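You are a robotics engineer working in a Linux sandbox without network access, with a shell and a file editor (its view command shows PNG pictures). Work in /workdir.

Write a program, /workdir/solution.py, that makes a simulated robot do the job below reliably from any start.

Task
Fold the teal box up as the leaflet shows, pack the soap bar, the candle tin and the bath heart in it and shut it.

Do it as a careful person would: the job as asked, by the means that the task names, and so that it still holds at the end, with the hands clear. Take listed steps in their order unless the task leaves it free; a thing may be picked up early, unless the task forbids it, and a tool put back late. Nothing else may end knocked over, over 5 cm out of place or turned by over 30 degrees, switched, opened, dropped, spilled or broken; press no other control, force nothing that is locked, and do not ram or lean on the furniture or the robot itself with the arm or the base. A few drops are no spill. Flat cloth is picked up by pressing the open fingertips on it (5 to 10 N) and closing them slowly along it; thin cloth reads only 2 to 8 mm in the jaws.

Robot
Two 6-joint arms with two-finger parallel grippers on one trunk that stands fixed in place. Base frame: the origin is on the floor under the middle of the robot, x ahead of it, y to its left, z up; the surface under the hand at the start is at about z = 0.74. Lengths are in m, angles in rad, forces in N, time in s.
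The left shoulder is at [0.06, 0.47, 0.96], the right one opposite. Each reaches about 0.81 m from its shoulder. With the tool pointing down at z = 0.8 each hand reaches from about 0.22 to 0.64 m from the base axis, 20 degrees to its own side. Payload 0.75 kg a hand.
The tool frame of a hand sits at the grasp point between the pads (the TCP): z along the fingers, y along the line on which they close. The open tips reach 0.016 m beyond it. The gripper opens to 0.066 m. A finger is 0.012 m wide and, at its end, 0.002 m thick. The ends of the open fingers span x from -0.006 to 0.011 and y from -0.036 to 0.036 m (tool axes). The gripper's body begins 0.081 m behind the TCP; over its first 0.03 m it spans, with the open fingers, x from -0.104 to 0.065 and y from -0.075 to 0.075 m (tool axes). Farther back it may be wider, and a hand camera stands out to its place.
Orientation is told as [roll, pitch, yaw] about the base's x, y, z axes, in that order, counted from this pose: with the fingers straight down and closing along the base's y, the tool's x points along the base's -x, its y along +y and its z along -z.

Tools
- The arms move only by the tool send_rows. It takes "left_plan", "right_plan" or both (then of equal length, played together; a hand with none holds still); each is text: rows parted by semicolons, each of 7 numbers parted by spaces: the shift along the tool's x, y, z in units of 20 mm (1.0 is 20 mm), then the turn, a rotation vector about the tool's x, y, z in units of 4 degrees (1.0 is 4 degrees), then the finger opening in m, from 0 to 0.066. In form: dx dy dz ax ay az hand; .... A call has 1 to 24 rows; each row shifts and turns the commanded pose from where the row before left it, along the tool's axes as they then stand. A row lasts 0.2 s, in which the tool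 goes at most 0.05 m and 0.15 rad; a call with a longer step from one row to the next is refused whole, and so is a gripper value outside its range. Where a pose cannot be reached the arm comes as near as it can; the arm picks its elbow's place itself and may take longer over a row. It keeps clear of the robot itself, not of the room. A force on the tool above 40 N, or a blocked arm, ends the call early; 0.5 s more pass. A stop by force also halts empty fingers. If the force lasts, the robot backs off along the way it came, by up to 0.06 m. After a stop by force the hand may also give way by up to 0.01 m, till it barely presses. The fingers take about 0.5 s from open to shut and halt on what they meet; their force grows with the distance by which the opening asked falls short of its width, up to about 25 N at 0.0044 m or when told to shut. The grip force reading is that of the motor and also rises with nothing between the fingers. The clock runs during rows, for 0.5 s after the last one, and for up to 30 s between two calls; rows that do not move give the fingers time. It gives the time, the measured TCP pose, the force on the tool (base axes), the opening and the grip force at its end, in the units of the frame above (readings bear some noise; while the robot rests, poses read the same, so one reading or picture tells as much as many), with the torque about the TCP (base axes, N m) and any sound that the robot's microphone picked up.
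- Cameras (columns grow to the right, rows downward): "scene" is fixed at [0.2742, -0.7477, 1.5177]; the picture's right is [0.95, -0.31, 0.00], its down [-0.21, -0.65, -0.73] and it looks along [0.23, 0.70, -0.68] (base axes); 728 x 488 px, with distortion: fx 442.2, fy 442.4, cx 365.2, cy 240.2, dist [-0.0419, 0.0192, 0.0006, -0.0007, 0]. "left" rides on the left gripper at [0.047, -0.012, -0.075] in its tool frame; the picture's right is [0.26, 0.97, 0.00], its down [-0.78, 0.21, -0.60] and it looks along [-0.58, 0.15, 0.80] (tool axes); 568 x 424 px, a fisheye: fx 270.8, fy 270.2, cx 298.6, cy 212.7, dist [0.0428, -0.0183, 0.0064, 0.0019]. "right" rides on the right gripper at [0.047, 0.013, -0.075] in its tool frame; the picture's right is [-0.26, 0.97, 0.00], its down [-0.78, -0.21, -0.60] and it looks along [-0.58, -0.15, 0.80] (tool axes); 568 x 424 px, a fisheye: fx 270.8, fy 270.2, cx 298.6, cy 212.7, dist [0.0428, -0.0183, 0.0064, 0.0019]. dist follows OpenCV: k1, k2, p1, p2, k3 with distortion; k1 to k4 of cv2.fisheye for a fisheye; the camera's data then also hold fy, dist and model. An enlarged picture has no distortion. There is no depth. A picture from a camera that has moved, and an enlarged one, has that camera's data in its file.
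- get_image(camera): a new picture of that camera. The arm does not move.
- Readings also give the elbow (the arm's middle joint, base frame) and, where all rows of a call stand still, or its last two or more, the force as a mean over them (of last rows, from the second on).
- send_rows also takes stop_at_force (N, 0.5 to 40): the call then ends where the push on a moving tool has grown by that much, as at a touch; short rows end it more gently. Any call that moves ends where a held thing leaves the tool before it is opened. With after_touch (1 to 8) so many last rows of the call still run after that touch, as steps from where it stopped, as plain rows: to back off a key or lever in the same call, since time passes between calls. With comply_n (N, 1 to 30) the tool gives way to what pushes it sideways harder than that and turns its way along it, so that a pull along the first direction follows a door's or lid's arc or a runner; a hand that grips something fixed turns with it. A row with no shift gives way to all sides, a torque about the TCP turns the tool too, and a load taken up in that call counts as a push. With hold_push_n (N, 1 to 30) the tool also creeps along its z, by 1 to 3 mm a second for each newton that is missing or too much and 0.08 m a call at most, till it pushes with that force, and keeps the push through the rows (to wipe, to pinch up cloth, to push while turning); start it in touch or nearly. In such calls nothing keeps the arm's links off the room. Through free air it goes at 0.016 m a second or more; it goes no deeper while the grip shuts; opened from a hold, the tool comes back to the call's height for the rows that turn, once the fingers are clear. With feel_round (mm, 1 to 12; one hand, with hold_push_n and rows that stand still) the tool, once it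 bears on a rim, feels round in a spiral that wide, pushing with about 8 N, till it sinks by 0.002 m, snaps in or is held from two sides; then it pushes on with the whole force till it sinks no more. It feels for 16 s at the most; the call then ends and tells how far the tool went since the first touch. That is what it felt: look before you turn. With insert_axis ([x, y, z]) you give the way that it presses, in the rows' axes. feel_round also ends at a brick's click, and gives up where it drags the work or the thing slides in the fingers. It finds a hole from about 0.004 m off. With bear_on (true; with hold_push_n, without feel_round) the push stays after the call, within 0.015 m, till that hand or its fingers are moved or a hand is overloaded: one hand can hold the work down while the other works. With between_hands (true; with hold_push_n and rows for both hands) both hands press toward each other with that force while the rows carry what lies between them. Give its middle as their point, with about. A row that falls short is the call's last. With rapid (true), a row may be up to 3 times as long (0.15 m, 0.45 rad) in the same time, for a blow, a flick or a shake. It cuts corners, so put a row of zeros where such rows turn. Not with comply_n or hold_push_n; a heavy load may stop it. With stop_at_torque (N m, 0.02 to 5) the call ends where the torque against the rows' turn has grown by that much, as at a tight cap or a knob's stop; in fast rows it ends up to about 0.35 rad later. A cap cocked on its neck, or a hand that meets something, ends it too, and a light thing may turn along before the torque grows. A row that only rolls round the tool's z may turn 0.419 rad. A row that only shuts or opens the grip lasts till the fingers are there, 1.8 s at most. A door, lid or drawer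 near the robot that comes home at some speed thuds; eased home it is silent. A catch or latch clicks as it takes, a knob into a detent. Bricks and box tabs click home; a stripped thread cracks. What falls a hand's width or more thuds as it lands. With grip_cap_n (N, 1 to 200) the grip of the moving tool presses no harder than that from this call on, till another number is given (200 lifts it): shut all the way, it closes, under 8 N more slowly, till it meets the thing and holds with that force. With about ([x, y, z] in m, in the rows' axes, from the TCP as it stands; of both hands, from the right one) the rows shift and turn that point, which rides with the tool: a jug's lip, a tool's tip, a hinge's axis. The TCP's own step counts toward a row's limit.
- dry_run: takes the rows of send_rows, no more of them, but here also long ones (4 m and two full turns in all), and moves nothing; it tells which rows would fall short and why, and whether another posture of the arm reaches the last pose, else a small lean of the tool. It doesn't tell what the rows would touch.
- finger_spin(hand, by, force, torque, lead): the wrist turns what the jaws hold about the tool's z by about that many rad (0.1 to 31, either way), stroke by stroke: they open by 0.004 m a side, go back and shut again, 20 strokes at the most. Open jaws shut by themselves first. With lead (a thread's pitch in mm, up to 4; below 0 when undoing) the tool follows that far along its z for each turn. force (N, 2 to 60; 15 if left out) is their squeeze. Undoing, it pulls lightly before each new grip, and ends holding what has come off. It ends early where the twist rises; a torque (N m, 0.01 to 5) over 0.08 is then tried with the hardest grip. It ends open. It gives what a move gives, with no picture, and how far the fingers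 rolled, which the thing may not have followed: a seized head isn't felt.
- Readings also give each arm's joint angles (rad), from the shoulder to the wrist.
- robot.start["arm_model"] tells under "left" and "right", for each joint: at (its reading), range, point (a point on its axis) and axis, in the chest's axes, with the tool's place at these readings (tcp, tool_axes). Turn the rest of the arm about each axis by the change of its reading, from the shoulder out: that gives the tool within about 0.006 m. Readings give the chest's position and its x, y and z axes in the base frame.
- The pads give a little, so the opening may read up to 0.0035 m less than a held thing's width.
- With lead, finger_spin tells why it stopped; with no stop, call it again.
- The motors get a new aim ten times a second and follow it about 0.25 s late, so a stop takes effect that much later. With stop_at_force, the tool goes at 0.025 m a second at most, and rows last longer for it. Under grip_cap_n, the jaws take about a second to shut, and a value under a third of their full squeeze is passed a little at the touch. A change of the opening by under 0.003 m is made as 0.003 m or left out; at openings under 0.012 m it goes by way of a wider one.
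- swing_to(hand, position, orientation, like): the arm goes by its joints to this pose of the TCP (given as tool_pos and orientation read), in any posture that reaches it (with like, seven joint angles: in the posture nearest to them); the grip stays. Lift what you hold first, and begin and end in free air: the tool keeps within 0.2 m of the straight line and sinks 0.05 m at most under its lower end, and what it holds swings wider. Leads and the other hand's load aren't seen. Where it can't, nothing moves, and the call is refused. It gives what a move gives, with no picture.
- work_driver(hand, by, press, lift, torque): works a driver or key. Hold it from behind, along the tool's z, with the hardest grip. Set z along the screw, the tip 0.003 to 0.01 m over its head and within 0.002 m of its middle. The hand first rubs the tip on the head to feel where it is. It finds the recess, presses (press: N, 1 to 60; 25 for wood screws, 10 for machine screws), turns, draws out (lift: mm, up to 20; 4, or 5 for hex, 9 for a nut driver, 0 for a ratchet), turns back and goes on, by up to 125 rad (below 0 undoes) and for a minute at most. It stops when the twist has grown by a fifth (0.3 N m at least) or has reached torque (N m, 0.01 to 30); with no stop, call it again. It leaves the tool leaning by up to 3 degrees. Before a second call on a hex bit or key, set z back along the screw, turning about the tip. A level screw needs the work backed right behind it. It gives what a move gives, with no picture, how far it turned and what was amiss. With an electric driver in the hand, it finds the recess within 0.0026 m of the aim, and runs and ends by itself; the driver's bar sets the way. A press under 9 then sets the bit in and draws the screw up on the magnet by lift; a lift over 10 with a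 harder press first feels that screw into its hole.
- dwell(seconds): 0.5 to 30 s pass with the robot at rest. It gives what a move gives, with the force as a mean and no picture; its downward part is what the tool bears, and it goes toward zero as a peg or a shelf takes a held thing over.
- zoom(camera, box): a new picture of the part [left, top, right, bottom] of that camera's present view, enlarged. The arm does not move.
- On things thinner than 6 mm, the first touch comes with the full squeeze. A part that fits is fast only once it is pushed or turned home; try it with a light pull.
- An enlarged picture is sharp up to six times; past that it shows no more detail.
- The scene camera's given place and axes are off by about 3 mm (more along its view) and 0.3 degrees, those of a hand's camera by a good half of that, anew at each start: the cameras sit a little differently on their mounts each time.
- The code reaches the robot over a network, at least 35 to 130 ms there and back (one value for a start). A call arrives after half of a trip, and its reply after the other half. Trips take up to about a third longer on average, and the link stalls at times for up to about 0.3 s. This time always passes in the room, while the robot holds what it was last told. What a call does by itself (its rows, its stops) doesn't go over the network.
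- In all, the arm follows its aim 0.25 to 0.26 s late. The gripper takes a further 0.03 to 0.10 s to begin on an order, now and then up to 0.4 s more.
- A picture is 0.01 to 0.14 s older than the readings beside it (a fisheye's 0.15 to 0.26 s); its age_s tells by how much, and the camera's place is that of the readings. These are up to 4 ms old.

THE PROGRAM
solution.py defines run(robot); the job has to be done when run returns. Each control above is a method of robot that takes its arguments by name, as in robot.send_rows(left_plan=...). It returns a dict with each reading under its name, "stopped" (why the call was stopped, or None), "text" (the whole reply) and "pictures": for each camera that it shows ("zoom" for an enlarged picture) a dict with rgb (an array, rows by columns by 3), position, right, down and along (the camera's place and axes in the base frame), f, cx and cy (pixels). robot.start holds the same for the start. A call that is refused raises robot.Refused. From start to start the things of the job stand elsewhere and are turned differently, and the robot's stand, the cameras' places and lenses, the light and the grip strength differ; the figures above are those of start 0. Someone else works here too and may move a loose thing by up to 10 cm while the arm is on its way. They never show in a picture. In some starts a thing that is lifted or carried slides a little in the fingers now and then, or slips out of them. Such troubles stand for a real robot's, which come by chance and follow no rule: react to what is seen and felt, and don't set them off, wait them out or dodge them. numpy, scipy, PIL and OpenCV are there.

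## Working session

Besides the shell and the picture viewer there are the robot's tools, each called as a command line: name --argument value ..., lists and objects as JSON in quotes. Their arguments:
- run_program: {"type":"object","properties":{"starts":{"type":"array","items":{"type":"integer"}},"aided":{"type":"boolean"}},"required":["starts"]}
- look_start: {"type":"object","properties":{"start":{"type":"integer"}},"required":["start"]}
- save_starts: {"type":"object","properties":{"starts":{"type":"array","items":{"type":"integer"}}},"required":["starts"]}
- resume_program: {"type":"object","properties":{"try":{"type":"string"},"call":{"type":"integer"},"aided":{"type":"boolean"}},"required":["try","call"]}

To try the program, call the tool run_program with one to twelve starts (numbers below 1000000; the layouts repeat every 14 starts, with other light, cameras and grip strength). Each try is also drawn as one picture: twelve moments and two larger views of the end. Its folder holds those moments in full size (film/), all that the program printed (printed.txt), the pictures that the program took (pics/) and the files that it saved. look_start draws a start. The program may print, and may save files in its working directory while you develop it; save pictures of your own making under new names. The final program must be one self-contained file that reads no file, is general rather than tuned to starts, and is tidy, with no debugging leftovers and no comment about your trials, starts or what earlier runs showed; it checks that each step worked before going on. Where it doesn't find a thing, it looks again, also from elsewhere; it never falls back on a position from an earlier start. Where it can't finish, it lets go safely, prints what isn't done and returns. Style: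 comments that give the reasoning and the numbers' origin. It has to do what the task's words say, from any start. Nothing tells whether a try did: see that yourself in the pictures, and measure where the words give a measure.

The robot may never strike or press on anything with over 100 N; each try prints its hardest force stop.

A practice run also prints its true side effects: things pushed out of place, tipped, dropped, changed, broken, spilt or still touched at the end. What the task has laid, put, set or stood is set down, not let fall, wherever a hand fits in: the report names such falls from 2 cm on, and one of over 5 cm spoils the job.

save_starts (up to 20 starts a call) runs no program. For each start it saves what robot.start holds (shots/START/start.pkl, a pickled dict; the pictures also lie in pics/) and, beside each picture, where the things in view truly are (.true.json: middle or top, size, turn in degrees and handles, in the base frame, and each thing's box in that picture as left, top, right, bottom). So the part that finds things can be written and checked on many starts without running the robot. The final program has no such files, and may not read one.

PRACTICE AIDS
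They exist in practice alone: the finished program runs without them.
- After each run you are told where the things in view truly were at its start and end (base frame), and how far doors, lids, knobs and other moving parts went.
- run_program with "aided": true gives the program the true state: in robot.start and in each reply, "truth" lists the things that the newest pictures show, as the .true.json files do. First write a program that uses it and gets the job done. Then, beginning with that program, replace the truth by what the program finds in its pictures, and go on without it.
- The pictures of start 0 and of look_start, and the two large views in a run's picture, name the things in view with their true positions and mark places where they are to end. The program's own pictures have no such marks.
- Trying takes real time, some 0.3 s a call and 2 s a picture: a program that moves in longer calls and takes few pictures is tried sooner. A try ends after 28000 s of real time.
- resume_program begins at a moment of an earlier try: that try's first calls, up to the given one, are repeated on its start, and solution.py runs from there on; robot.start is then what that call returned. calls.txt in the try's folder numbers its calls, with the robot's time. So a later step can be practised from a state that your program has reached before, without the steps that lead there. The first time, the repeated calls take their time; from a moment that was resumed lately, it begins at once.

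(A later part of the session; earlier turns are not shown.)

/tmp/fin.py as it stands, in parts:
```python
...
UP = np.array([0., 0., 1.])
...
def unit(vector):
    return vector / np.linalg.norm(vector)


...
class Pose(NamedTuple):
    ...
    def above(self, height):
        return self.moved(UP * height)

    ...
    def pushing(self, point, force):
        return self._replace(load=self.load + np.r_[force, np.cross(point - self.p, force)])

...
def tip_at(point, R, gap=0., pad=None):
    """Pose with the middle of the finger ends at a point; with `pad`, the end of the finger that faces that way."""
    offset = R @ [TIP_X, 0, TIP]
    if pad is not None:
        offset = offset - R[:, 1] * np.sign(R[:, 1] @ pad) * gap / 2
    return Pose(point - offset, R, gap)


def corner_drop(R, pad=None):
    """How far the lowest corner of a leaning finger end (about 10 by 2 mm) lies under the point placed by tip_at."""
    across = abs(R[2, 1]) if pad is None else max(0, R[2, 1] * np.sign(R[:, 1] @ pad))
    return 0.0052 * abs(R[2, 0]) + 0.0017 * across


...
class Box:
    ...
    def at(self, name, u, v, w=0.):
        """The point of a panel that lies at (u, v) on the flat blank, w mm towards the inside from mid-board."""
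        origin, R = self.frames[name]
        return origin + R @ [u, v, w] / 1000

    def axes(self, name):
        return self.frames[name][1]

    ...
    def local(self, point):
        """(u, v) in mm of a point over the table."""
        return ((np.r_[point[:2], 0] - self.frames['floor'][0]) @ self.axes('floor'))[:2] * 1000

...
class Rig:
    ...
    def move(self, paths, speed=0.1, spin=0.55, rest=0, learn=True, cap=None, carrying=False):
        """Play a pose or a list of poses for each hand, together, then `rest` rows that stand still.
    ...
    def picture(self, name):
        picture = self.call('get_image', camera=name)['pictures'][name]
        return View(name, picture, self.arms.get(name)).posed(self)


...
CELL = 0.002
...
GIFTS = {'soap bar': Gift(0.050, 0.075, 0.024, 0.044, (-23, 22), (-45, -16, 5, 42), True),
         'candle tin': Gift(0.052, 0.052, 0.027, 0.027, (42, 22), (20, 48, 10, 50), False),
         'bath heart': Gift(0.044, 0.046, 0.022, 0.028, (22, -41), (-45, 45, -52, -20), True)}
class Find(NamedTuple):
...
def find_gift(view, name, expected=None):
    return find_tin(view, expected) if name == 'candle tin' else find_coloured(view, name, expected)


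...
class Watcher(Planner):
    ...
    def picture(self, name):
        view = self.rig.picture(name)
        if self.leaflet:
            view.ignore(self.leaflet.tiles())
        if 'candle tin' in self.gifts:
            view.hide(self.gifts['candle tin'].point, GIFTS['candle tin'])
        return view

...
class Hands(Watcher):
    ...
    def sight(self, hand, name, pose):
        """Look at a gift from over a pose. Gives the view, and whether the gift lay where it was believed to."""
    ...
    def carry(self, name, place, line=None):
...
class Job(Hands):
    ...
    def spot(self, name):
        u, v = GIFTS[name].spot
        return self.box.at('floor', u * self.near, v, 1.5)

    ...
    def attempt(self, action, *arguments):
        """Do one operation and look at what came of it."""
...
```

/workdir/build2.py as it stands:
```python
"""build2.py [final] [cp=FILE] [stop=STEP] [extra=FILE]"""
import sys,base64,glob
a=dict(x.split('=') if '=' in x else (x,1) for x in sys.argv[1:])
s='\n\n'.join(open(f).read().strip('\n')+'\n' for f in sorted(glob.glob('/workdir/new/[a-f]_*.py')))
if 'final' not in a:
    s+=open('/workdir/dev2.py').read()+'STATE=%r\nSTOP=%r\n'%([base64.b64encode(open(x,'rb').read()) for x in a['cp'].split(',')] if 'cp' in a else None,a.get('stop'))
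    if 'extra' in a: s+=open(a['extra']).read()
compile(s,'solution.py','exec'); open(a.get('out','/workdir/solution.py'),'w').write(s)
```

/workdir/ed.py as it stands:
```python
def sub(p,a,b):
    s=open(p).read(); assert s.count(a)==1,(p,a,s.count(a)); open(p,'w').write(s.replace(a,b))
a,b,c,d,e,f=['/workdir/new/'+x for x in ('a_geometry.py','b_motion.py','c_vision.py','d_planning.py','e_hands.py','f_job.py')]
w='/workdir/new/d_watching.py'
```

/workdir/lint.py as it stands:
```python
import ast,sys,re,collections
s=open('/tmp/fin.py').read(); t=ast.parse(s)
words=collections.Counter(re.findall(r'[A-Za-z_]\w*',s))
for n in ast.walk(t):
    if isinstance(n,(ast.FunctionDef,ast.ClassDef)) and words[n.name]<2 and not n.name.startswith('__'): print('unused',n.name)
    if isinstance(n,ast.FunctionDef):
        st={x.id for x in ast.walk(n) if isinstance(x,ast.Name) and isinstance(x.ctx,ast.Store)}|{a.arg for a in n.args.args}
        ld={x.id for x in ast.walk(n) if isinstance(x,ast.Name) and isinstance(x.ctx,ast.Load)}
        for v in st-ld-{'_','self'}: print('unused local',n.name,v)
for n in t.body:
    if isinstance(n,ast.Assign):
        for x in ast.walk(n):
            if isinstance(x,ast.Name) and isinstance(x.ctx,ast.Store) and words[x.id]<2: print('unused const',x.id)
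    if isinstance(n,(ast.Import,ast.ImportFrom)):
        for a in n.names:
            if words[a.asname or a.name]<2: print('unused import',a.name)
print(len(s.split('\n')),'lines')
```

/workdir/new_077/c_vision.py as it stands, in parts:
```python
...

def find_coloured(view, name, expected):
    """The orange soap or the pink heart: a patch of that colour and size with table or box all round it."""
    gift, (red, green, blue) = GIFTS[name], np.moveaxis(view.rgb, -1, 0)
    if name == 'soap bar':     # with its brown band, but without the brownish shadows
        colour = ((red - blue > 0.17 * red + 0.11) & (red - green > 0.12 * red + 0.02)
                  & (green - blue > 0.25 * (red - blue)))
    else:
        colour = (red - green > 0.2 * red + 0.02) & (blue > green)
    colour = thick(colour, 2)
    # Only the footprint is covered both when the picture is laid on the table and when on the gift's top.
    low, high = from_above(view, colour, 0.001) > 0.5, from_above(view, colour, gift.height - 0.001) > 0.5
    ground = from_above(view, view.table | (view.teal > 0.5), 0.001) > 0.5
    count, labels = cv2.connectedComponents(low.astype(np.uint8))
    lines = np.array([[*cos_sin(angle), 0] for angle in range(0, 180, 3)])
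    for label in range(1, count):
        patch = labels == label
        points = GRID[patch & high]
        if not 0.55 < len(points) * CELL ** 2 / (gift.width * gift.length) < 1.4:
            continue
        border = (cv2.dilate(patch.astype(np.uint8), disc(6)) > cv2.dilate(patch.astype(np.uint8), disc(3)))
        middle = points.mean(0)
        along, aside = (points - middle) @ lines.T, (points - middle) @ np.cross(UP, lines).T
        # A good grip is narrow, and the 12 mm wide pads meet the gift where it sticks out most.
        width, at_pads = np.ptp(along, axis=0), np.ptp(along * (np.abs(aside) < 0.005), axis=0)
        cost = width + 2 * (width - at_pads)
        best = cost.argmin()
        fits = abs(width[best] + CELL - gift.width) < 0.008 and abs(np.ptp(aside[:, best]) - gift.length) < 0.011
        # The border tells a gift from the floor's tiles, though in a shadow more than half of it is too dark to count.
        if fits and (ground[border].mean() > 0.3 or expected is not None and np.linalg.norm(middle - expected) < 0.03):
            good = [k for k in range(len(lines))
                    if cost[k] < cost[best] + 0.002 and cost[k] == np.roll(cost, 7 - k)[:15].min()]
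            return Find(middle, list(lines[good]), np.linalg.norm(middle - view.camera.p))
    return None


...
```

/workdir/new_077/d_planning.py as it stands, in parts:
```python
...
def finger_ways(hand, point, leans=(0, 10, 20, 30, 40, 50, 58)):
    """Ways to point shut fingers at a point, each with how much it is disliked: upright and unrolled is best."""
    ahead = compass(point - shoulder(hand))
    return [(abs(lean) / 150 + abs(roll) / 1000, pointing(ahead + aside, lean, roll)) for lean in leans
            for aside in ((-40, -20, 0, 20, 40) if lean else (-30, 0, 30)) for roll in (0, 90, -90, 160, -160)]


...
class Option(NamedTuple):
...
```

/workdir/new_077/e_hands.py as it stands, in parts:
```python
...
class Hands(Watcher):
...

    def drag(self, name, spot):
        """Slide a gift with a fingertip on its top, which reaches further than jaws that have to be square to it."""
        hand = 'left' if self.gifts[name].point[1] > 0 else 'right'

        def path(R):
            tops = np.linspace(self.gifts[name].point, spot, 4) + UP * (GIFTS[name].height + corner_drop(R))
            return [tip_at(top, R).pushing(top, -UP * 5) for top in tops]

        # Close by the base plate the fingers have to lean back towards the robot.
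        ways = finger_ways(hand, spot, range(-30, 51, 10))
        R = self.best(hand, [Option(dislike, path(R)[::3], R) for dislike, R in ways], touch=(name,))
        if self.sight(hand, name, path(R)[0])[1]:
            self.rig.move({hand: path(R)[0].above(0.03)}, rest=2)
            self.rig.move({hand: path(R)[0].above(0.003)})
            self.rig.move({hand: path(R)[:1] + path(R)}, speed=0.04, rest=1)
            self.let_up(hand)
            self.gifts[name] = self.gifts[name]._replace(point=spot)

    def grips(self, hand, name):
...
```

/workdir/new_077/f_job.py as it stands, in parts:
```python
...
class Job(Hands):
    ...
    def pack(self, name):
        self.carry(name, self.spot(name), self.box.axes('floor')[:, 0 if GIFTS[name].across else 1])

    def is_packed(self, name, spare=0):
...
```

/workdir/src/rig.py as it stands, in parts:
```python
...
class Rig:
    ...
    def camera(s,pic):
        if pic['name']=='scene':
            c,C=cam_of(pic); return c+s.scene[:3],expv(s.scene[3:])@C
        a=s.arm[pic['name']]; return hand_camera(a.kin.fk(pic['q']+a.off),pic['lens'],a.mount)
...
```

View /workdir/pics/s.png

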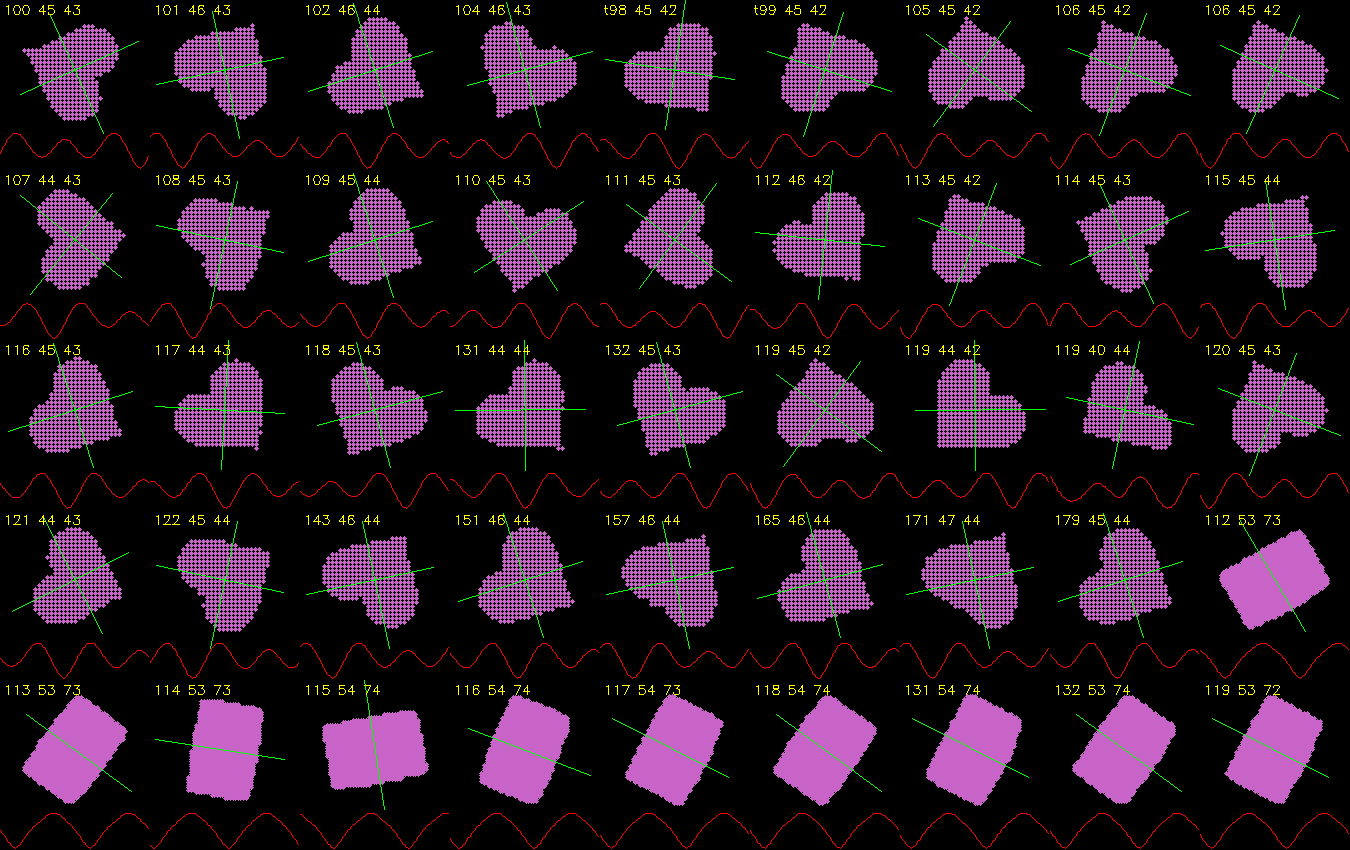

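```bash
cd /workdir && cat > /tmp/e2.py <<'EOF'
from ed import *
sub(c, '''def find_coloured(view, name, expected):''', '''def beyond_outline(name, x, y):
    """How far points lie outside a gift's outline; x is a line through its middle along which the jaws can close."""
    if name == 'soap bar':
        return np.maximum(np.abs(x) - GIFTS[name].width / 2, np.abs(y) - GIFTS[name].length / 2)
    # The heart is a square of 29 mm with half discs on two sides, which shift its middle by 4.5 mm each way.
    low, high = np.minimum(x, y) + 0.0045, np.maximum(x, y) + 0.0045
    return np.hypot(np.maximum(high - 0.0145, 0), low) - 0.0145


def find_coloured(view, name, expected):''')
sub(c, "for angle in range(0, 180, 3)])\n    for label", "for angle in range(0, 360, 3)])\n    for label")
sub(c, '''        # A good grip is narrow, and the 12 mm wide pads meet the gift where it sticks out most.
        width, at_pads = np.ptp(along, axis=0), np.ptp(along * (np.abs(aside) < 0.005), axis=0)
        cost = width + 2 * (width - at_pads)
        best = cost.argmin()
        fits = abs(width[best] + CELL - gift.width) < 0.008 and abs(np.ptp(aside[:, best]) - gift.length) < 0.011
''', '''        best = np.maximum(beyond_outline(name, along, aside) + CELL, 0).sum(0).argmin()
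        width, length = np.ptp(along[:, best]) + CELL, np.ptp(aside[:, best])
        fits = abs(width - gift.width) < 0.008 and abs(length - gift.length) < 0.011
''')
sub(c, '''            good = [k for k in range(len(lines))
                    if cost[k] < cost[best] + 0.002 and cost[k] == np.roll(cost, 7 - k)[:15].min()]
            return Find(middle, list(lines[good]), np.linalg.norm(middle - view.camera.p))
''', '''            # The heart is held between a flank and a lobe, as its tip would slip off the narrow pad.
            grips = [lines[best]] + [np.cross(UP, lines[best])] * (name == 'bath heart')
            return Find(middle, grips, np.linalg.norm(middle - view.camera.p))
''')
sub(f, '''        self.carry(name, self.spot(name), self.box.axes('floor')[:, 0 if GIFTS[name].across else 1])
''', '''        if self.in_tray(name):     # but not in its place; there may be no room for the jaws round it
            self.drag(name, self.spot(name))
        else:
            self.carry(name, self.spot(name), self.box.axes('floor')[:, 0 if GIFTS[name].across else 1])
''')
sub(e, '''    def drag(self, name, spot):
        """Slide a gift with a fingertip on its top, which reaches further than jaws that have to be square to it."""
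        hand = 'left' if self.gifts[name].point[1] > 0 else 'right'

        def path(R):
            tops = np.linspace(self.gifts[name].point, spot, 4) + UP * (GIFTS[name].height + corner_drop(R))
            return [tip_at(top, R).pushing(top, -UP * 5) for top in tops]

        # Close by the base plate the fingers have to lean back towards the robot.
        ways = finger_ways(hand, spot, range(-30, 51, 10))
        R = self.best(hand, [Option(dislike, path(R)[::3], R) for dislike, R in ways], touch=(name,))
''', '''    def in_tray(self, name):
        return np.abs(self.box.local(self.gifts[name].point)).max() < 85

    def drag(self, name, spot):
        """Slide a gift with a fingertip on its top, which reaches further than jaws that have to be square to it."""
        start = np.r_[self.gifts[name].point[:2], spot[2]]
        hand = 'left' if start[1] > 0 else 'right'

        def path(R):
            tops = np.linspace(start, spot, 4) + UP * (GIFTS[name].height + corner_drop(R))
            return [tip_at(top, R).pushing(top, -UP * 5) for top in tops]

        # Close by the base plate the fingers have to lean back towards the robot.
        ways = finger_ways(hand, spot, range(-30, 51, 10))
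        if self.in_tray(name):     # the camera, on the tool's x, sees a gift by a wall only from the inside
            ways = [(dislike + 0.8 * (1 - R[:, 0] @ unit(spot - start)), R) for dislike, R in ways]
        R = self.best(hand, [Option(dislike, path(R)[::3], R) for dislike, R in ways], touch=(name,))
''')
sub(e, '''        if self.sight(hand, name, path(R)[0])[1]:
            self.rig.move({hand: path(R)[0].above(0.03)}, rest=2)
''', '''        if self.sight(hand, name, path(R)[0])[1]:
            start[:2] = self.gifts[name].point[:2]
            self.rig.move({hand: path(R)[0].above(0.03)}, rest=2)
''')
sub(e, '''            self.gifts[name] = self.gifts[name]._replace(point=spot)
''', '''            self.gifts[name] = find_gift(self.picture(hand), name, spot) or self.gifts[name]._replace(point=spot)
''')
EOF
python3 /tmp/e2.py; sed -n 60,100p new/d_planning.py; sed -n 181,225p new/d_planning.py; python3 build2.py cp=runs/077_start119/cp0404.pkl
```

```text
    return points[..., 2] - TABLE


def from_stand(points):
    return np.linalg.norm(np.maximum(points[..., ::2] - STAND, 0), axis=-1)


def worry(margin):
    """0 with a margin of 1 or more; it grows as the margin shrinks, and leaps where the limit is passed."""
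    return max(0, 1 - margin) ** 2 + 5 * (margin < 0)


def finger_ways(hand, point, leans=(0, 10, 20, 30, 40, 50, 58)):
    """Ways to point shut fingers at a point, each with how much it is disliked: upright and unrolled is best."""
    ahead = compass(point - shoulder(hand))
    return [(abs(lean) / 150 + abs(roll) / 1000, pointing(ahead + aside, lean, roll)) for lean in leans
            for aside in ((-40, -20, 0, 20, 40) if lean else (-30, 0, 30)) for roll in (0, 90, -90, 160, -160)]


def flat_ways(direction, rolls):
    """Ways to lay shut fingers about along a direction, as flat as the wrist allows."""
    return [(abs(aside) / 100 + (58 - lean) / 50, pointing(compass(direction) + aside, lean, roll))
            for aside in range(-30, 31, 15) for lean in (50, 58) for roll in rolls]


def grip_ways(places, dear):
    """Ways to set the jaws across a crease, (mm along it, lean, flip); a lean of `dear` degrees is disliked by 1."""
    return [(abs(lean) / dear + 0.1 * k, (along, lean, flip))
            for k, along in enumerate(places) for lean in LEANS for flip in (1, -1)]


class Option(NamedTuple):
    dislike: float
    path: list       # some poses that stand for the whole move
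    choice: object


class Planner:
    """Chooses among ways to do a move, and routes through the air, with what is known of the table."""

    def __init__(self, rig):
            'stand': (wide.gap(from_stand).min() - 0.015 - self.wary) / 0.016,
            'leaflet': (arm.gap(self.from_leaflet).min() - 0.005) / 0.02,
            'gifts': (arm.gap(lambda x: self.from_gifts(x, touch)).min() + 0.002) / 0.008,
            'box': (arm.gap(box.distance, BULK).min() - 0.003) / 0.015,
            'box at fingers': (arm.gap(lambda x: box.distance(x, [*lying, *touch]), FINGERS).min() + 0.001) / 0.008}
        if avoid:
            margins['other arm'] = (arm.gap_to_arm(Reach(other(hand), avoid)) - 0.012) / 0.025
        return margins

    def cost(self, hand, option, *limits, **named):
        return option.dislike + sum(map(worry, self.margins(hand, option.path, *limits, **named).values()))

    def best(self, hand, options, *limits, **named):
        return min(options, key=lambda option: self.cost(hand, option, *limits, **named)).choice

    def best_pair(self, hand, options, helpers, box=None, touch=(), helper_touch=()):
        """A choice for one hand and one for the other that keep clear of each other."""
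        lists = []
        for who, candidates, may_touch in ((hand, options, touch), (other(hand), helpers, helper_touch)):
            ranked = sorted(((self.cost(who, x, box, may_touch), x) for x in candidates), key=lambda x: x[0])
            lists.append([(cost, Reach(who, option.path), option.choice) for cost, option in ranked[:60]])
        a, b = min(itertools.product(*lists),
                   key=lambda x: x[0][0] + x[1][0] + worry((x[0][1].gap_to_arm(x[1][1]) - 0.012) / 0.025))
        return a[2], b[2]

    # ------------------------------------------------------------ through the air

    def home(self, hand):
        """High over the box's end, with the camera looking along the box between the open fingers."""
        over_lid = self.box.axes('floor')[1, 1] * SIGN[hand] > 0
        y, z = (0.21, 1.0) if not over_lid else (0.28, 1.0) if self.box['back'] < 20 else (0.38, 1.05)
        return Pose(np.array([0.36, y * SIGN[hand], z]), pointing(-97 * SIGN[hand], 5), OPEN)

    def joint_line(self, start, goal):
        """Poses for both hands from one pair to another, straight in joint space."""
        q = {hand: Reach(hand, [start[hand], goal[hand]]).q for hand in HANDS}
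        parts = np.linspace(0, 1, int(max(np.abs(b - a).max() for a, b in q.values()) / 0.09) + 2)[1:-1]
        return {hand: [(goal[hand] if np.allclose(a, b) else self.arms[hand].chain.pose(a + (b - a) * part))
                       .opened(start[hand].gap + (goal[hand].gap - start[hand].gap) * part) for part in parts]
                + [goal[hand]] for hand, (a, b) in q.items()}

    def room(self, paths, moving, held):
        """At each step: the room between the hands, and from each moving hand to all else."""
        left, right = arms = [Reach(hand, paths[hand], held * (hand in moving)) for hand in HANDS]
        between = np.linalg.norm(left.centres[:, :, None] - right.centres[:, None], axis=-1)
```

resume_program --try "077_start119" --call 404 --aided true

```text
start 119: the program ran to its end; ended at 998 s after 41 calls; force stops 0; side effects: gift heart was dropped, not set down; bath heart was let fall 7 cm into its place; picture: runs/078_start119/film.png
truly, at the start (base frame, m): teal box middle [0.377, 0.031, 0.741], turned 171.0 degrees; soap bar middle [0.629, 0.256, 0.752], turned -62.0 degrees; teal box inside top [0.377, 0.03, 0.743], turned 171.0 degrees; candle tin middle [0.544, -0.276, 0.753], turned -43.0 degrees; bath heart middle [0.403, 0.335, 0.751], turned -8.0 degrees; teal box back wall middle [0.36, -0.085, 0.741], turned to -0.0 degrees (shut 90.0, open 0.0); teal box inner wall middle [0.404, 0.204, 0.741], turned to 0.0 degrees (shut 90.0, open 0.0); teal box right back ear middle [0.249, -0.067, 0.741], turned to 0.0 degrees (shut 90.0, open 0.0); teal box lid middle [0.343, -0.195, 0.741], turned to 0.0 degrees (shut 90.0, open 0.0); teal box wall top middle [0.4, 0.176, 0.741], turned to -0.0 degrees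 (shut 90.0, open 0.0); teal box left back ear middle [0.47, -0.101, 0.741], turned to 0.0 degrees (shut 90.0, open 0.0); teal box right lid wing middle [0.241, -0.183, 0.741], turned to 0.0 degrees (shut 90.0, open 0.0); teal box front wall middle [0.395, 0.147, 0.741], turned to -0.0 degrees (shut 90.0, open 0.0); teal box right side middle [0.267, 0.048, 0.741], turned to 0.0 degrees (shut 90.0, open 0.0); teal box left lid wing middle [0.443, -0.214, 0.741], turned to 0.0 degrees (shut 90.0, open 0.0); teal box left front ear middle [0.506, 0.13, 0.741], turned to -0.0 degrees (shut 90.0, open 0.0)
truly, at the end (base frame, m): teal box middle [0.367, 0.031, 0.741], turned 176.0 degrees; teal box wall top middle [0.373, 0.119, 0.792], turned to 93.9 degrees (shut 90.0, open 0.0); teal box front wall middle [0.373, 0.122, 0.767], turned to 89.5 degrees (shut 90.0, open 0.0); teal box lid flap middle [0.372, 0.111, 0.77], turned to 86.8 degrees (shut 90.0, open 0.0); teal box inner wall middle [0.373, 0.115, 0.767], turned to 85.3 degrees (shut 90.0, open 0.0); teal box lid middle [0.367, 0.024, 0.792], turned to 92.9 degrees (shut 90.0, open 0.0); teal box right side middle [0.281, 0.036, 0.767], turned to 90.0 degrees (shut 90.0, open 0.0); teal box left side middle [0.453, 0.025, 0.767], turned to 91.4 degrees (shut 90.0, open 0.0); teal box back wall middle [0.361, -0.062, 0.767], turned to 87.6 degrees (shut 90.0, open 0.0)
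truly, parts that move: teal box back wall turns from 90 (shut) to 0 (open) degrees: -0 at the start, -0.1 to 90.5 on the way, 87.6 at the end; teal box inner wall turns from 90 (shut) to 0 (open) degrees: 0 at the start, 0 to 109.8 on the way, 85.3 at the end; teal box right back ear turns from 90 (shut) to 0 (open) degrees: 0 at the start, -66.5 to 172 on the way, 90.4 at the end; teal box lid turns from 90 (shut) to 0 (open) degrees: 0 at the start, 0 to 92.9 on the way, 92.9 at the end; teal box wall top turns from 90 (shut) to 0 (open) degrees: -0 at the start, -0.5 to 97.5 on the way, 93.9 at the end; teal box left back ear turns from 90 (shut) to 0 (open) degrees: 0 at the start, -74.6 to 172 on the way, 90.1 at the end; teal box right lid wing turns from 90 (shut) to 0 (open) degrees: 0 at the start, 0 to 172 on the way, 92.9 at the end; teal box front wall turns from 90 (shut) to 0 (open) degrees: -0 at the start, -0.1 to 90.8 on the way, 89.5 at the end
done
```

```bash
cd /workdir && ./S 078; ./M 078 404 418; for r in 068_start107 068_start108 069_start112 077_start120; do echo "-- $r"; grep -B4 -A0 "PRINT.*left the tool" runs/$r/moves.txt | sed 's/  */ /g' | cut -c1-130; done; grep -B3 "PRINT.*jaws missed" runs/0{68,69,77}*/moves.txt | sed 's/  */ /g; s/runs.//; s/.moves.txt//' | cut -c1-130
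```

```text
--- 078_start119
#404 pack bath heart ¦ drag bath heart [340.6 104.7] [350.3 70.8] ¦ (370,29,175.6) e(2,-1,-0.3) soap(393,0)e4 candle(328,9)e2 bath(349,64)e11
#416 shut lid ¦ (368,31,175.9) e(1,0,-0.2) back 89 lid 92/93 flap 88/87 ¦ #445 done ¦ end #445 998 s {('fold the sideL', 'preparing'): 3, 'fold the wingL': 3, 'pack the bath heart': 3} ¦ 
== #404 pack the bath heart 
== drag bath heart [340.6 104.7] [350.3 70.8]
#406 travel:1263 | l [35 -72 95] e[-1 -2 1] F[-2 3 0] w 65.5 q0
#408 drag:1980 | l [32 -62 55] e[1 -2 -2] F[-1 3 1] w 0.0 q25
#409 drag:1981 | l [33 -63 29] e[1 -1 -1] F[0 -1 1] w 0.0 q25
#410 drag:1982 | l [22 -43 27] e[0 2 0] F[-4 6 6] w 0.0 q25
#411 let_up:1451 | l [23 -43 103] e[-1 1 -4] F[-1 0 -2] w 0.0 q25
#414 travel:1263 | l [28 -184 242] e[-5 2 -2] F[3 -2 0] w 64.0 q0
== look #416 933s (370,29,175.6) w0.000 e(2,-1,-0.3) soap(393,0)e4 candle(328,9)e2 bath(349,64)e11
 cpu 2.8
== #416 shut the lid 
#417 travel:1263 | r [-3 312 130] e[3 2 3] F[0 0 1] w 0.0 q25 | l [2 -76 116] e[-2 -1 0] F[1 -1 2] w 0.0 q23
 #418 wrongness 0.000 approach:1419
-- 068_start107
#34 carry:1978 | l uvz [ 185 -158 4] err [0 1 0] F [0 0 1] w 42.8 sq 10
#35 set_down:1998 | l uvz [ 184 -155 78] err [ 1 -1 -1] F [ 0 0 -3] w 42.8 sq 10
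 #36 stop: stopped in row 3 (left hand): the held thing left the tool; the commanded pose is now the measured one
#36 travel:1256 | l uvz [ 116 -214 81] err [0 0 0] F [0 0 0] w 17.2 sq 0
== PRINT #36 Backing off: stopped in row 3 (left hand): the held thing left the tool; the commanded pose is now the measured one.
-- 068_start108
#416 carry:1978 | l uvz [ -45 -340 3] err [ 1 -1 -1] F [ 2 -1 0] w 49.6 sq 11
#417 set_down:1998 | l uvz [ -41 -341 79] err [-2 1 -3] F [-1 0 -3] w 49.6 sq 11
 #418 stop: stopped in row 5 (left hand): the held thing left the tool; the commanded pose is now the measured one
#418 travel:1256 | l uvz [ -87 -215 91] err [0 0 0] F [ 0 0 -1] w 26.2 sq 0
== PRINT #418 Backing off: stopped in row 5 (left hand): the held thing left the tool; the commanded pose is now the measured one.
-- 069_start112
#33 carry:1975 | l uvz [ 84 -250 5] err [-1 0 1] F [0 0 1] w 66.0 sq 0
#34 carry:1978 | l uvz [ 85 -250 3] err [-1 0 -1] F [0 0 3] w 43.9 sq 8
 #35 stop: stopped in row 4 (left hand): the held thing left the tool; the commanded pose is now the measured one
#35 set_down:1998 | l uvz [ 83 -250 75] err [0 0 0] F [ 0 -1 -1] w 35.4 sq 0
== PRINT #35 Backing off: stopped in row 4 (left hand): the held thing left the tool; the commanded pose is now the measured one.
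-- 077_start120
#44 carry:1995 | l uvz [-173 -94 6] err [2 0 1] F [-4 2 0] w 49.7 sq 10
#45 set_down:2015 | l uvz [-168 -92 71] err [-3 -1 -8] F [ 3 -1 -2] w 49.7 sq 9
 #46 stop: stopped in row 5 (left hand): the held thing left the tool; the commanded pose is now the measured one
#46 travel:1256 | l uvz [-166 -259 78] err [0 0 0] F [ 2 0 -1] w 26.7 sq 0
== PRINT #46 Backing off: stopped in row 5 (left hand): the held thing left the tool; the commanded pose is now the measured one.
068_start106-#470 carry:1975 | l uvz [ 8 -366 13] err [-2 -1 0] F [ 1 -1 1] w 63.6 sq 0
068_start106-#471 carry:1975 | l uvz [ 7 -366 5] err [-1 -2 1] F [-3 0 1] w 63.6 sq 0
068_start106-#472 carry:1978 | l uvz [ 9 -366 3] err [-2 -2 -1] F [0 0 2] w 27.8 sq 0
068_start106:== PRINT #472 Backing off: the jaws missed the bath heart.
--
068_start109-#32 carry:1975 | l uvz [-164 404 15] err [0 0 0] F [1 0 1] w 66.0 sq 0
068_start109-#33 carry:1975 | l uvz [-163 404 3] err [ 0 0 -1] F [-2 0 1] w 66.0 sq 0
068_start109-#34 carry:1978 | l uvz [-163 404 3] err [ 0 0 -1] F [ 2 -1 -2] w 22.8 sq 0
068_start109:== PRINT #34 Backing off: the jaws missed the soap bar.
--
077_start120-#438 carry:1992 | r uvz [-263 337 17] err [ 0 0 -1] F [-1 0 0] w 65.9 sq 0
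077_start120-#439 carry:1992 | r uvz [-263 337 2] err [ 0 0 -2] F [0 0 2] w 65.9 sq 0
077_start120-#440 carry:1995 | r uvz [-261 337 2] err [-2 0 -2] F [-2 0 -1] w 31.4 sq 0
077_start120:== PRINT #440 Backing off: the jaws missed the candle tin.
--
077_start151-#40 carry:1992 | l uvz [-162 404 16] err [ 1 -1 1] F [1 0 1] w 65.9 sq 0
077_start151-#41 carry:1992 | l uvz [-161 403 4] err [ 1 -1 0] F [1 0 0] w 65.9 sq 0
077_start151-#42 carry:1995 | l uvz [-163 404 4] err [0 0 0] F [ 1 -1 1] w 38.9 sq 0
077_start151:== PRINT #42 Backing off: the jaws missed the soap bar.
--
077_start157-#270 carry:1992 | l uvz [206 301 16] err [ 1 -1 0] F [1 0 1] w 66.0 sq 0
077_start157-#271 carry:1992 | l uvz [204 298 4] err [-1 -3 0] F [-2 1 0] w 66.0 sq 0
077_start157-#272 carry:1995 | l uvz [205 299 3] err [ 0 -3 -1] F [1 0 0] w 39.4 sq 1
077_start157:== PRINT #272 Backing off: the jaws missed the soap bar.
```

```bash
cd /workdir && ./S 077_start121 330 | cut -c1-120
```

```text
--- 077_start121
#339 raise back wall back ¦ (381,33,176.8) back 38 lid 7
#353 pack soap bar ¦ (381,33,176.8) candle(646,-353) bath(469,307) soap(407,4)
#373 pack candle tin ¦ (381,32,176.7) bath(469,307) soap(407,4) candle(342,8)
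#393 pack bath heart ¦ (381,33,176.8) soap(407,5) candle(341,9) bath(364,70)
#412 shut lid ¦ (380,38,177.1) back 91 lid 93 flap 88 ¦ #441 The box is folded, packed and shut. ¦ end #441 1014 s {('fo
```

```bash
cd /workdir && cat > /tmp/p.py <<'EOF'
def patch(job):
    # push the soap and the tin against the walls, then let the job put them right
    for name,(u,v) in (('soap bar',(-60,5)),('candle tin',(58,-30))):
        del job.packed[name]
        job.attempt(job.drag,name,job.box.at('floor',u,v,1.5))
    del job.finished[-2:]
EOF
python3 build2.py cp=runs/077_start121/cp0393.pkl extra=/tmp/p.py "stop=pack the bath heart"
```

```text
(no output)
```

resume_program --try "077_start121" --call 393 --aided true

```text
start 121: the program ran to its end; ended at 1029 s after 61 calls; force stops 0; side effects: none; picture: runs/079_start121/film.png
truly, at the start (base frame, m): teal box middle [0.431, -0.029, 0.741], turned 168.0 degrees; soap bar middle [0.351, 0.316, 0.752], turned 31.0 degrees; teal box inside top [0.431, -0.031, 0.743], turned 168.0 degrees; candle tin middle [0.647, -0.351, 0.753], turned -170.0 degrees; bath heart middle [0.288, 0.165, 0.751], turned 108.0 degrees; teal box right back ear middle [0.298, -0.12, 0.741], turned to 0.0 degrees (shut 90.0, open 0.0); teal box back wall middle [0.407, -0.144, 0.741], turned to -0.0 degrees (shut 90.0, open 0.0); teal box right lid wing middle [0.284, -0.236, 0.741], turned to 0.0 degrees (shut 90.0, open 0.0); teal box right front ear middle [0.346, 0.109, 0.741], turned to -0.0 degrees (shut 90.0, open 0.0); teal box lid middle [0.384, -0.254, 0.741], turned to 0.0 degrees (shut 90.0, open 0.0); teal box right side middle [0.322, -0.006, 0.741], turned to 0.0 degrees (shut 90.0, open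 0.0); teal box left back ear middle [0.517, -0.167, 0.741], turned to 0.0 degrees (shut 90.0, open 0.0); teal box front wall middle [0.456, 0.085, 0.741], turned to -0.0 degrees (shut 90.0, open 0.0); teal box left lid wing middle [0.483, -0.278, 0.741], turned to 0.0 degrees (shut 90.0, open 0.0); teal box wall top middle [0.462, 0.114, 0.741], turned to -0.0 degrees (shut 90.0, open 0.0); teal box lid flap middle [0.362, -0.359, 0.741], turned to 0.0 degrees (shut 90.0, open 0.0)
truly, at the end (base frame, m): teal box middle [0.381, 0.036, 0.741], turned 177.0 degrees; soap bar middle [0.407, 0.017, 0.755], turned 87.0 degrees; teal box inside top [0.381, 0.035, 0.743], turned 177.0 degrees; candle tin middle [0.343, 0.019, 0.756], turned -173.0 degrees; bath heart middle [0.368, 0.075, 0.754], turned 41.0 degrees; teal box lid flap middle [0.367, -0.214, 0.913], turned to 61.0 degrees (shut 90.0, open 0.0); teal box wall top middle [0.385, 0.125, 0.792], turned to 94.1 degrees (shut 90.0, open 0.0); teal box front wall middle [0.386, 0.128, 0.767], turned to 89.5 degrees (shut 90.0, open 0.0); teal box inner wall middle [0.385, 0.121, 0.767], turned to 85.1 degrees (shut 90.0, open 0.0); teal box right side middle [0.295, 0.041, 0.767], turned to 90.4 degrees (shut 90.0, open 0.0); teal box lid middle [0.37, -0.158, 0.833], turned to 6.7 degrees (shut 90.0, open 0.0); teal box left side middle [0.467, 0.032, 0.767], turned to 91.3 degrees (shut 90.0, open 0.0); teal box right lid wing middle [0.29, -0.142, 0.85], turned to 92.6 degrees (shut 90.0, open 0.0); teal box left lid wing middle [0.452, -0.151, 0.85], turned to 92.3 degrees (shut 90.0, open 0.0); teal box right back ear middle [0.318, -0.047, 0.767], turned to 92.3 degrees (shut 90.0, open 0.0); teal box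 left back ear middle [0.433, -0.055, 0.766], turned to 90.0 degrees (shut 90.0, open 0.0)
truly, parts that move: teal box right back ear turns from 90 (shut) to 0 (open) degrees: 0 at the start, -62.7 to 172 on the way, 92.3 at the end; teal box back wall turns from 90 (shut) to 0 (open) degrees: -0 at the start, -0.2 to 45.3 on the way, 37.5 at the end; teal box right lid wing turns from 90 (shut) to 0 (open) degrees: 0 at the start, 0 to 172 on the way, 92.6 at the end; teal box right front ear turns from 90 (shut) to 0 (open) degrees: -0 at the start, -62.8 to 172 on the way, 89.6 at the end; teal box lid turns from 90 (shut) to 0 (open) degrees: 0 at the start, -1.3 to 20.4 on the way, 6.7 at the end; teal box right side turns from 90 (shut) to 0 (open) degrees: 0 at the start, 0 to 156.1 on the way, 90.4 at the end; teal box left back ear turns from 90 (shut) to 0 (open) degrees: 0 at the start, -69.8 to 170.6 on the way, 90 at the end; teal box front wall turns from 90 (shut) to 0 (open) degrees: -0 at the start, -0.1 to 91.1 on the way, 89.5 at the end
```

```bash
cd /workdir && ./S 079; ./M 079 393 470 | grep "drag:"
```

```text
--- 079_start121
#393 pack bath heart  soap bar [440.8  24.   42.6] ¦ drag soap bar [407.2  3.7] [440.8 24. ] ¦ (381,33,176.8) e(-0,-4,-0.1) bath(469,307)e6 candle(341,9)e4 soap(436,16)e7
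#403 pack bath heart  candle tin [324.4  66.2  42.6] ¦ drag candle tin [341.2  8.8] [324.4 66.2] ¦ (381,33,176.7) e(0,-5,-0.2) bath(469,307)e6 soap(436,15)e8 candle(325,64)e4
#413 pack soap bar ¦ drag soap bar [435.9 14.9] [402.6  9.3] ¦ (381,33,176.7) e(0,-5,-0.2) bath(469,307)e6 candle(325,64)e4 soap(408,10)e7
#423 pack candle tin ¦ drag candle tin [325.4 64.5] [337.6 13.4] ¦ (380,33,176.6) e(-0,-5,-0.2) bath(469,307)e6 soap(407,10)e7 candle(342,15)e4
#435 pack bath heart ¦ (381,32,176.7) e(0,-6,-0.2) soap(408,10)e8 candle(343,15)e4 bath(365,70)e6 ¦ stopped on purpose ¦ end #454 1028 s {('fold the sideL', 'preparing'): 3} ¦ 
#396 drag:1980 | l [-25 22 57] e[1 0 0] F[0 -1 2] w 0.0 q18
#397 drag:1981 | l [-25 21 31] e[0 0 0] F[0 0 0] w 0.0 q19
#398 drag:1982 | l [-54 12 27] e[-7 -6 0] F[-4 2 5] w 0.0 q18
#406 drag:1980 | l [37 25 60] e[1 1 0] F[0 0 2] w 0.0 q18
#407 drag:1981 | l [39 26 33] e[-1 1 0] F[0 0 1] w 0.0 q18
#408 drag:1982 | l [59 -29 30] e[-1 -1 0] F[2 -4 3] w 0.0 q18
#416 drag:1980 | l [-54 9 59] e[0 1 1] F[1 -1 1] w 0.0 q18
#417 drag:1981 | l [-54 10 30] e[0 -1 -1] F[-1 1 1] w 0.0 q18
#418 drag:1982 | l [-30 19 28] e[7 3 0] F[4 -4 5] w 0.0 q18
#427 drag:1980 | l [60 -29 61] e[-1 0 0] F[0 0 1] w 0.0 q17
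#428 drag:1981 | l [59 -30 34] e[-1 0 0] F[1 0 1] w 0.0 q17
#429 drag:1982 | l [39 18 31] e[3 4 0] F[-2 7 10] w 0.0 q18
```

```bash
cd /workdir && python3 build2.py final out=/tmp/fin.py; python3 lint.py; python3 build2.py; rm -rf new_080; cp -r new new_080
```

```text
unused run
2262 lines
```

run_program --starts '[123,124,125,126,127,128,129,130,133,134,135,136]'

```text
start 123: the program ran to its end; ended at 1090 s after 489 calls; force stops 0; side effects: none; picture: runs/080_start123/film.png
truly, at the start (base frame, m): teal box middle [0.44, -0.056, 0.741], turned -7.0 degrees; soap bar middle [0.328, 0.366, 0.752], turned -107.0 degrees; teal box inside top [0.441, -0.054, 0.743], turned -7.0 degrees; candle tin middle [0.587, -0.309, 0.753], turned 100.0 degrees; bath heart middle [0.482, 0.382, 0.751], turned 118.0 degrees; teal box left lid wing middle [0.369, 0.188, 0.741], turned to 0.0 degrees (shut 90.0, open 0.0); teal box lid middle [0.469, 0.171, 0.741], turned to 0.0 degrees (shut 90.0, open 0.0); teal box left back ear middle [0.344, 0.074, 0.741], turned to 0.0 degrees (shut 90.0, open 0.0); teal box lid flap middle [0.483, 0.278, 0.741], turned to 0.0 degrees (shut 90.0, open 0.0); teal box left front ear middle [0.314, -0.159, 0.741], turned to -0.0 degrees (shut 90.0, open 0.0); teal box back wall middle [0.455, 0.06, 0.741], turned to -0.0 degrees (shut 90.0, open 0.0); teal box left side middle [0.329, -0.042, 0.741], turned to 0.0 degrees (shut 90.0, open 0.0); teal box front wall middle [0.426, -0.172, 0.741], turned to -0.0 degrees (shut 90.0, open 0.0); teal box wall top middle [0.422, -0.201, 0.741], turned to -0.0 degrees (shut 90.0, open 0.0); teal box inner wall middle [0.418, -0.229, 0.741], turned to 0.0 degrees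 (shut 90.0, open 0.0); teal box right lid wing middle [0.571, 0.162, 0.741], turned to 0.0 degrees (shut 90.0, open 0.0)
truly, at the end (base frame, m): teal box wall top middle [0.374, -0.146, 0.792], turned to 94.0 degrees (shut 90.0, open 0.0); teal box front wall middle [0.375, -0.149, 0.767], turned to 89.5 degrees (shut 90.0, open 0.0); teal box lid flap middle [0.374, -0.137, 0.77], turned to 86.7 degrees (shut 90.0, open 0.0); teal box inner wall middle [0.374, -0.142, 0.767], turned to 85.2 degrees (shut 90.0, open 0.0); teal box lid middle [0.371, -0.05, 0.792], turned to 93.0 degrees (shut 90.0, open 0.0); teal box left lid wing middle [0.29, -0.056, 0.772], turned to 92.5 degrees (shut 90.0, open 0.0); teal box left side middle [0.285, -0.06, 0.767], turned to 90.1 degrees (shut 90.0, open 0.0); teal box right side middle [0.458, -0.054, 0.767], turned to 89.7 degrees (shut 90.0, open 0.0); teal box back wall middle [0.368, 0.035, 0.767], turned to 87.6 degrees (shut 90.0, open 0.0)
truly, parts that move: teal box left lid wing turns from 90 (shut) to 0 (open) degrees: 0 at the start, 0 to 172 on the way, 92.5 at the end; teal box lid turns from 90 (shut) to 0 (open) degrees: 0 at the start, -1.6 to 93 on the way, 93 at the end; teal box left back ear turns from 90 (shut) to 0 (open) degrees: 0 at the start, -68 to 172 on the way, 90.4 at the end; teal box lid flap turns from 90 (shut) to 0 (open) degrees: 0 at the start, 0 to 123.8 on the way, 86.7 at the end; teal box left front ear turns from 90 (shut) to 0 (open) degrees: -0 at the start, -68.1 to 172 on the way, 89.6 at the end; teal box back wall turns from 90 (shut) to 0 (open) degrees: -0 at the start, -1.6 to 90.5 on the way, 87.6 at the end; teal box left side turns from 90 (shut) to 0 (open) degrees: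 0 at the start, 0 to 157.7 on the way, 90.1 at the end; teal box front wall turns from 90 (shut) to 0 (open) degrees: -0 at the start, -0.1 to 90.6 on the way, 89.5 at the end
The box is folded, packed and shut.

start 124: the program ran to its end; ended at 1107 s after 503 calls; force stops 0; side effects: none; picture: runs/080_start124/film.png
truly, at the start (base frame, m): teal box middle [0.411, -0.077, 0.741], turned 168.0 degrees; soap bar middle [0.59, 0.301, 0.752], turned -109.0 degrees; teal box inside top [0.411, -0.079, 0.743], turned 168.0 degrees; candle tin middle [0.51, -0.482, 0.753], turned -84.0 degrees; bath heart middle [0.245, 0.162, 0.751], turned -169.0 degrees; teal box right front ear middle [0.326, 0.061, 0.741], turned to -0.0 degrees (shut 90.0, open 0.0); teal box front wall middle [0.436, 0.037, 0.741], turned to -0.0 degrees (shut 90.0, open 0.0); teal box wall top middle [0.442, 0.066, 0.741], turned to -0.0 degrees (shut 90.0, open 0.0); teal box inner wall middle [0.448, 0.093, 0.741], turned to 0.0 degrees (shut 90.0, open 0.0); teal box right side middle [0.301, -0.054, 0.741], turned to 0.0 degrees (shut 90.0, open 0.0); teal box right back ear middle [0.277, -0.168, 0.741], turned to 0.0 degrees (shut 90.0, open 0.0); teal box back wall middle [0.387, -0.192, 0.741], turned to -0.0 degrees (shut 90.0, open 0.0); teal box left front ear middle [0.545, 0.014, 0.741], turned to -0.0 degrees (shut 90.0, open 0.0); teal box right lid wing middle [0.263, -0.283, 0.741], turned to 0.0 degrees (shut 90.0, open 0.0); teal box lid middle [0.363, -0.301, 0.741], turned to 0.0 degrees (shut 90.0, open 0.0); teal box left side middle [0.521, -0.101, 0.741], turned to 0.0 degrees (shut 90.0, open 0.0)
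truly, at the end (base frame, m): teal box wall top middle [0.377, 0.135, 0.792], turned to 93.9 degrees (shut 90.0, open 0.0); teal box lid flap middle [0.376, 0.127, 0.772], turned to 87.5 degrees (shut 90.0, open 0.0); teal box front wall middle [0.377, 0.138, 0.767], turned to 89.5 degrees (shut 90.0, open 0.0); teal box inner wall middle [0.376, 0.131, 0.767], turned to 85.3 degrees (shut 90.0, open 0.0); teal box lid middle [0.375, 0.039, 0.793], turned to 92.1 degrees (shut 90.0, open 0.0); teal box right lid wing middle [0.294, 0.044, 0.773], turned to 92.7 degrees (shut 90.0, open 0.0); teal box right side middle [0.288, 0.048, 0.767], turned to 90.0 degrees (shut 90.0, open 0.0); teal box left side middle [0.461, 0.045, 0.767], turned to 89.8 degrees (shut 90.0, open 0.0); teal box back wall middle [0.373, -0.046, 0.767], turned to 87.6 degrees (shut 90.0, open 0.0)
truly, parts that move: teal box right front ear turns from 90 (shut) to 0 (open) degrees: -0 at the start, -67.2 to 172 on the way, 89.6 at the end; teal box front wall turns from 90 (shut) to 0 (open) degrees: -0 at the start, -0.1 to 90.8 on the way, 89.5 at the end; teal box wall top turns from 90 (shut) to 0 (open) degrees: -0 at the start, -0 to 97.3 on the way, 93.9 at the end; teal box inner wall turns from 90 (shut) to 0 (open) degrees: 0 at the start, -0.1 to 109.6 on the way, 85.3 at the end; teal box right side turns from 90 (shut) to 0 (open) degrees: 0 at the start, 0 to 157.5 on the way, 90 at the end; teal box right back ear turns from 90 (shut) to 0 (open) degrees: 0 at the start, -67.2 to 172 on the way, 90.5 at the end; teal box back wall turns from 90 (shut) to 0 (open) degrees: -0 at the start, -0.1 to 90.5 on the way, 87.6 at the end; teal box left front ear turns from 90 (shut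) to 0 (open) degrees: -0 at the start, -53.6 to 164.9 on the way, 89.6 at the end
The box is folded, packed and shut.

start 125: the program ran to its end; ended at 1120 s after 478 calls; force stops 0; side effects: none; picture: runs/080_start125/film.png
truly, at the start (base frame, m): teal box middle [0.351, 0.048, 0.741], turned 158.0 degrees; soap bar middle [0.324, 0.281, 0.752], turned -140.0 degrees; teal box inside top [0.35, 0.046, 0.743], turned 158.0 degrees; candle tin middle [0.549, -0.397, 0.753], turned 53.0 degrees; bath heart middle [0.379, 0.409, 0.751], turned -101.0 degrees; teal box back wall middle [0.306, -0.061, 0.741], turned to -0.0 degrees (shut 90.0, open 0.0); teal box left back ear middle [0.41, -0.102, 0.741], turned to 0.0 degrees (shut 90.0, open 0.0); teal box lid middle [0.264, -0.164, 0.741], turned to 0.0 degrees (shut 90.0, open 0.0); teal box left lid wing middle [0.357, -0.206, 0.741], turned to 0.0 degrees (shut 90.0, open 0.0); teal box left side middle [0.455, 0.006, 0.741], turned to 0.0 degrees (shut 90.0, open 0.0); teal box inner wall middle [0.417, 0.21, 0.741], turned to 0.0 degrees (shut 90.0, open 0.0); teal box right back ear middle [0.203, -0.018, 0.741], turned to 0.0 degrees (shut 90.0, open 0.0); teal box wall top middle [0.406, 0.183, 0.741], turned to -0.0 degrees (shut 90.0, open 0.0); teal box right front ear middle [0.291, 0.199, 0.741], turned to -0.0 degrees (shut 90.0, open 0.0); teal box right lid wing middle [0.168, -0.129, 0.741], turned to 0.0 degrees (shut 90.0, open 0.0); teal box front wall middle [0.395, 0.157, 0.741], turned to -0.0 degrees (shut 90.0, open 0.0)
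truly, at the end (base frame, m): teal box wall top middle [0.394, 0.127, 0.792], turned to 93.5 degrees (shut 90.0, open 0.0); teal box front wall middle [0.394, 0.131, 0.767], turned to 89.5 degrees (shut 90.0, open 0.0); teal box lid flap middle [0.393, 0.119, 0.77], turned to 86.7 degrees (shut 90.0, open 0.0); teal box inner wall middle [0.393, 0.123, 0.767], turned to 85.7 degrees (shut 90.0, open 0.0); teal box lid middle [0.386, 0.032, 0.792], turned to 93.0 degrees (shut 90.0, open 0.0); teal box right lid wing middle [0.306, 0.041, 0.772], turned to 92.4 degrees (shut 90.0, open 0.0); teal box right side middle [0.3, 0.046, 0.767], turned to 89.7 degrees (shut 90.0, open 0.0); teal box left side middle [0.473, 0.032, 0.767], turned to 90.6 degrees (shut 90.0, open 0.0); teal box back wall middle [0.38, -0.053, 0.767], turned to 87.6 degrees (shut 90.0, open 0.0); leaflet middle [0.654, 0.009, 0.873], turned -98.0 degrees
truly, parts that move: teal box back wall turns from 90 (shut) to 0 (open) degrees: -0 at the start, -0.2 to 90.5 on the way, 87.6 at the end; teal box left back ear turns from 90 (shut) to 0 (open) degrees: 0 at the start, -68.7 to 170.7 on the way, 89.5 at the end; teal box lid turns from 90 (shut) to 0 (open) degrees: 0 at the start, -0.1 to 93 on the way, 93 at the end; teal box left lid wing turns from 90 (shut) to 0 (open) degrees: 0 at the start, 0 to 172 on the way, 92.6 at the end; teal box left side turns from 90 (shut) to 0 (open) degrees: 0 at the start, 0 to 158.1 on the way, 90.6 at the end; teal box inner wall turns from 90 (shut) to 0 (open) degrees: 0 at the start, 0 to 111.4 on the way, 85.7 at the end; teal box right back ear turns from 90 (shut) to 0 (open) degrees: 0 at the start, -72.2 to 172 on the way, 89.5 at the end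; teal box wall top turns from 90 (shut) to 0 (open) degrees: -0 at the start, -0 to 98 on the way, 93.5 at the end
The box is folded, packed and shut.

start 126: the program ran to its end; ended at 1149 s after 492 calls; force stops 0; side effects: none; picture: runs/080_start126/film.png
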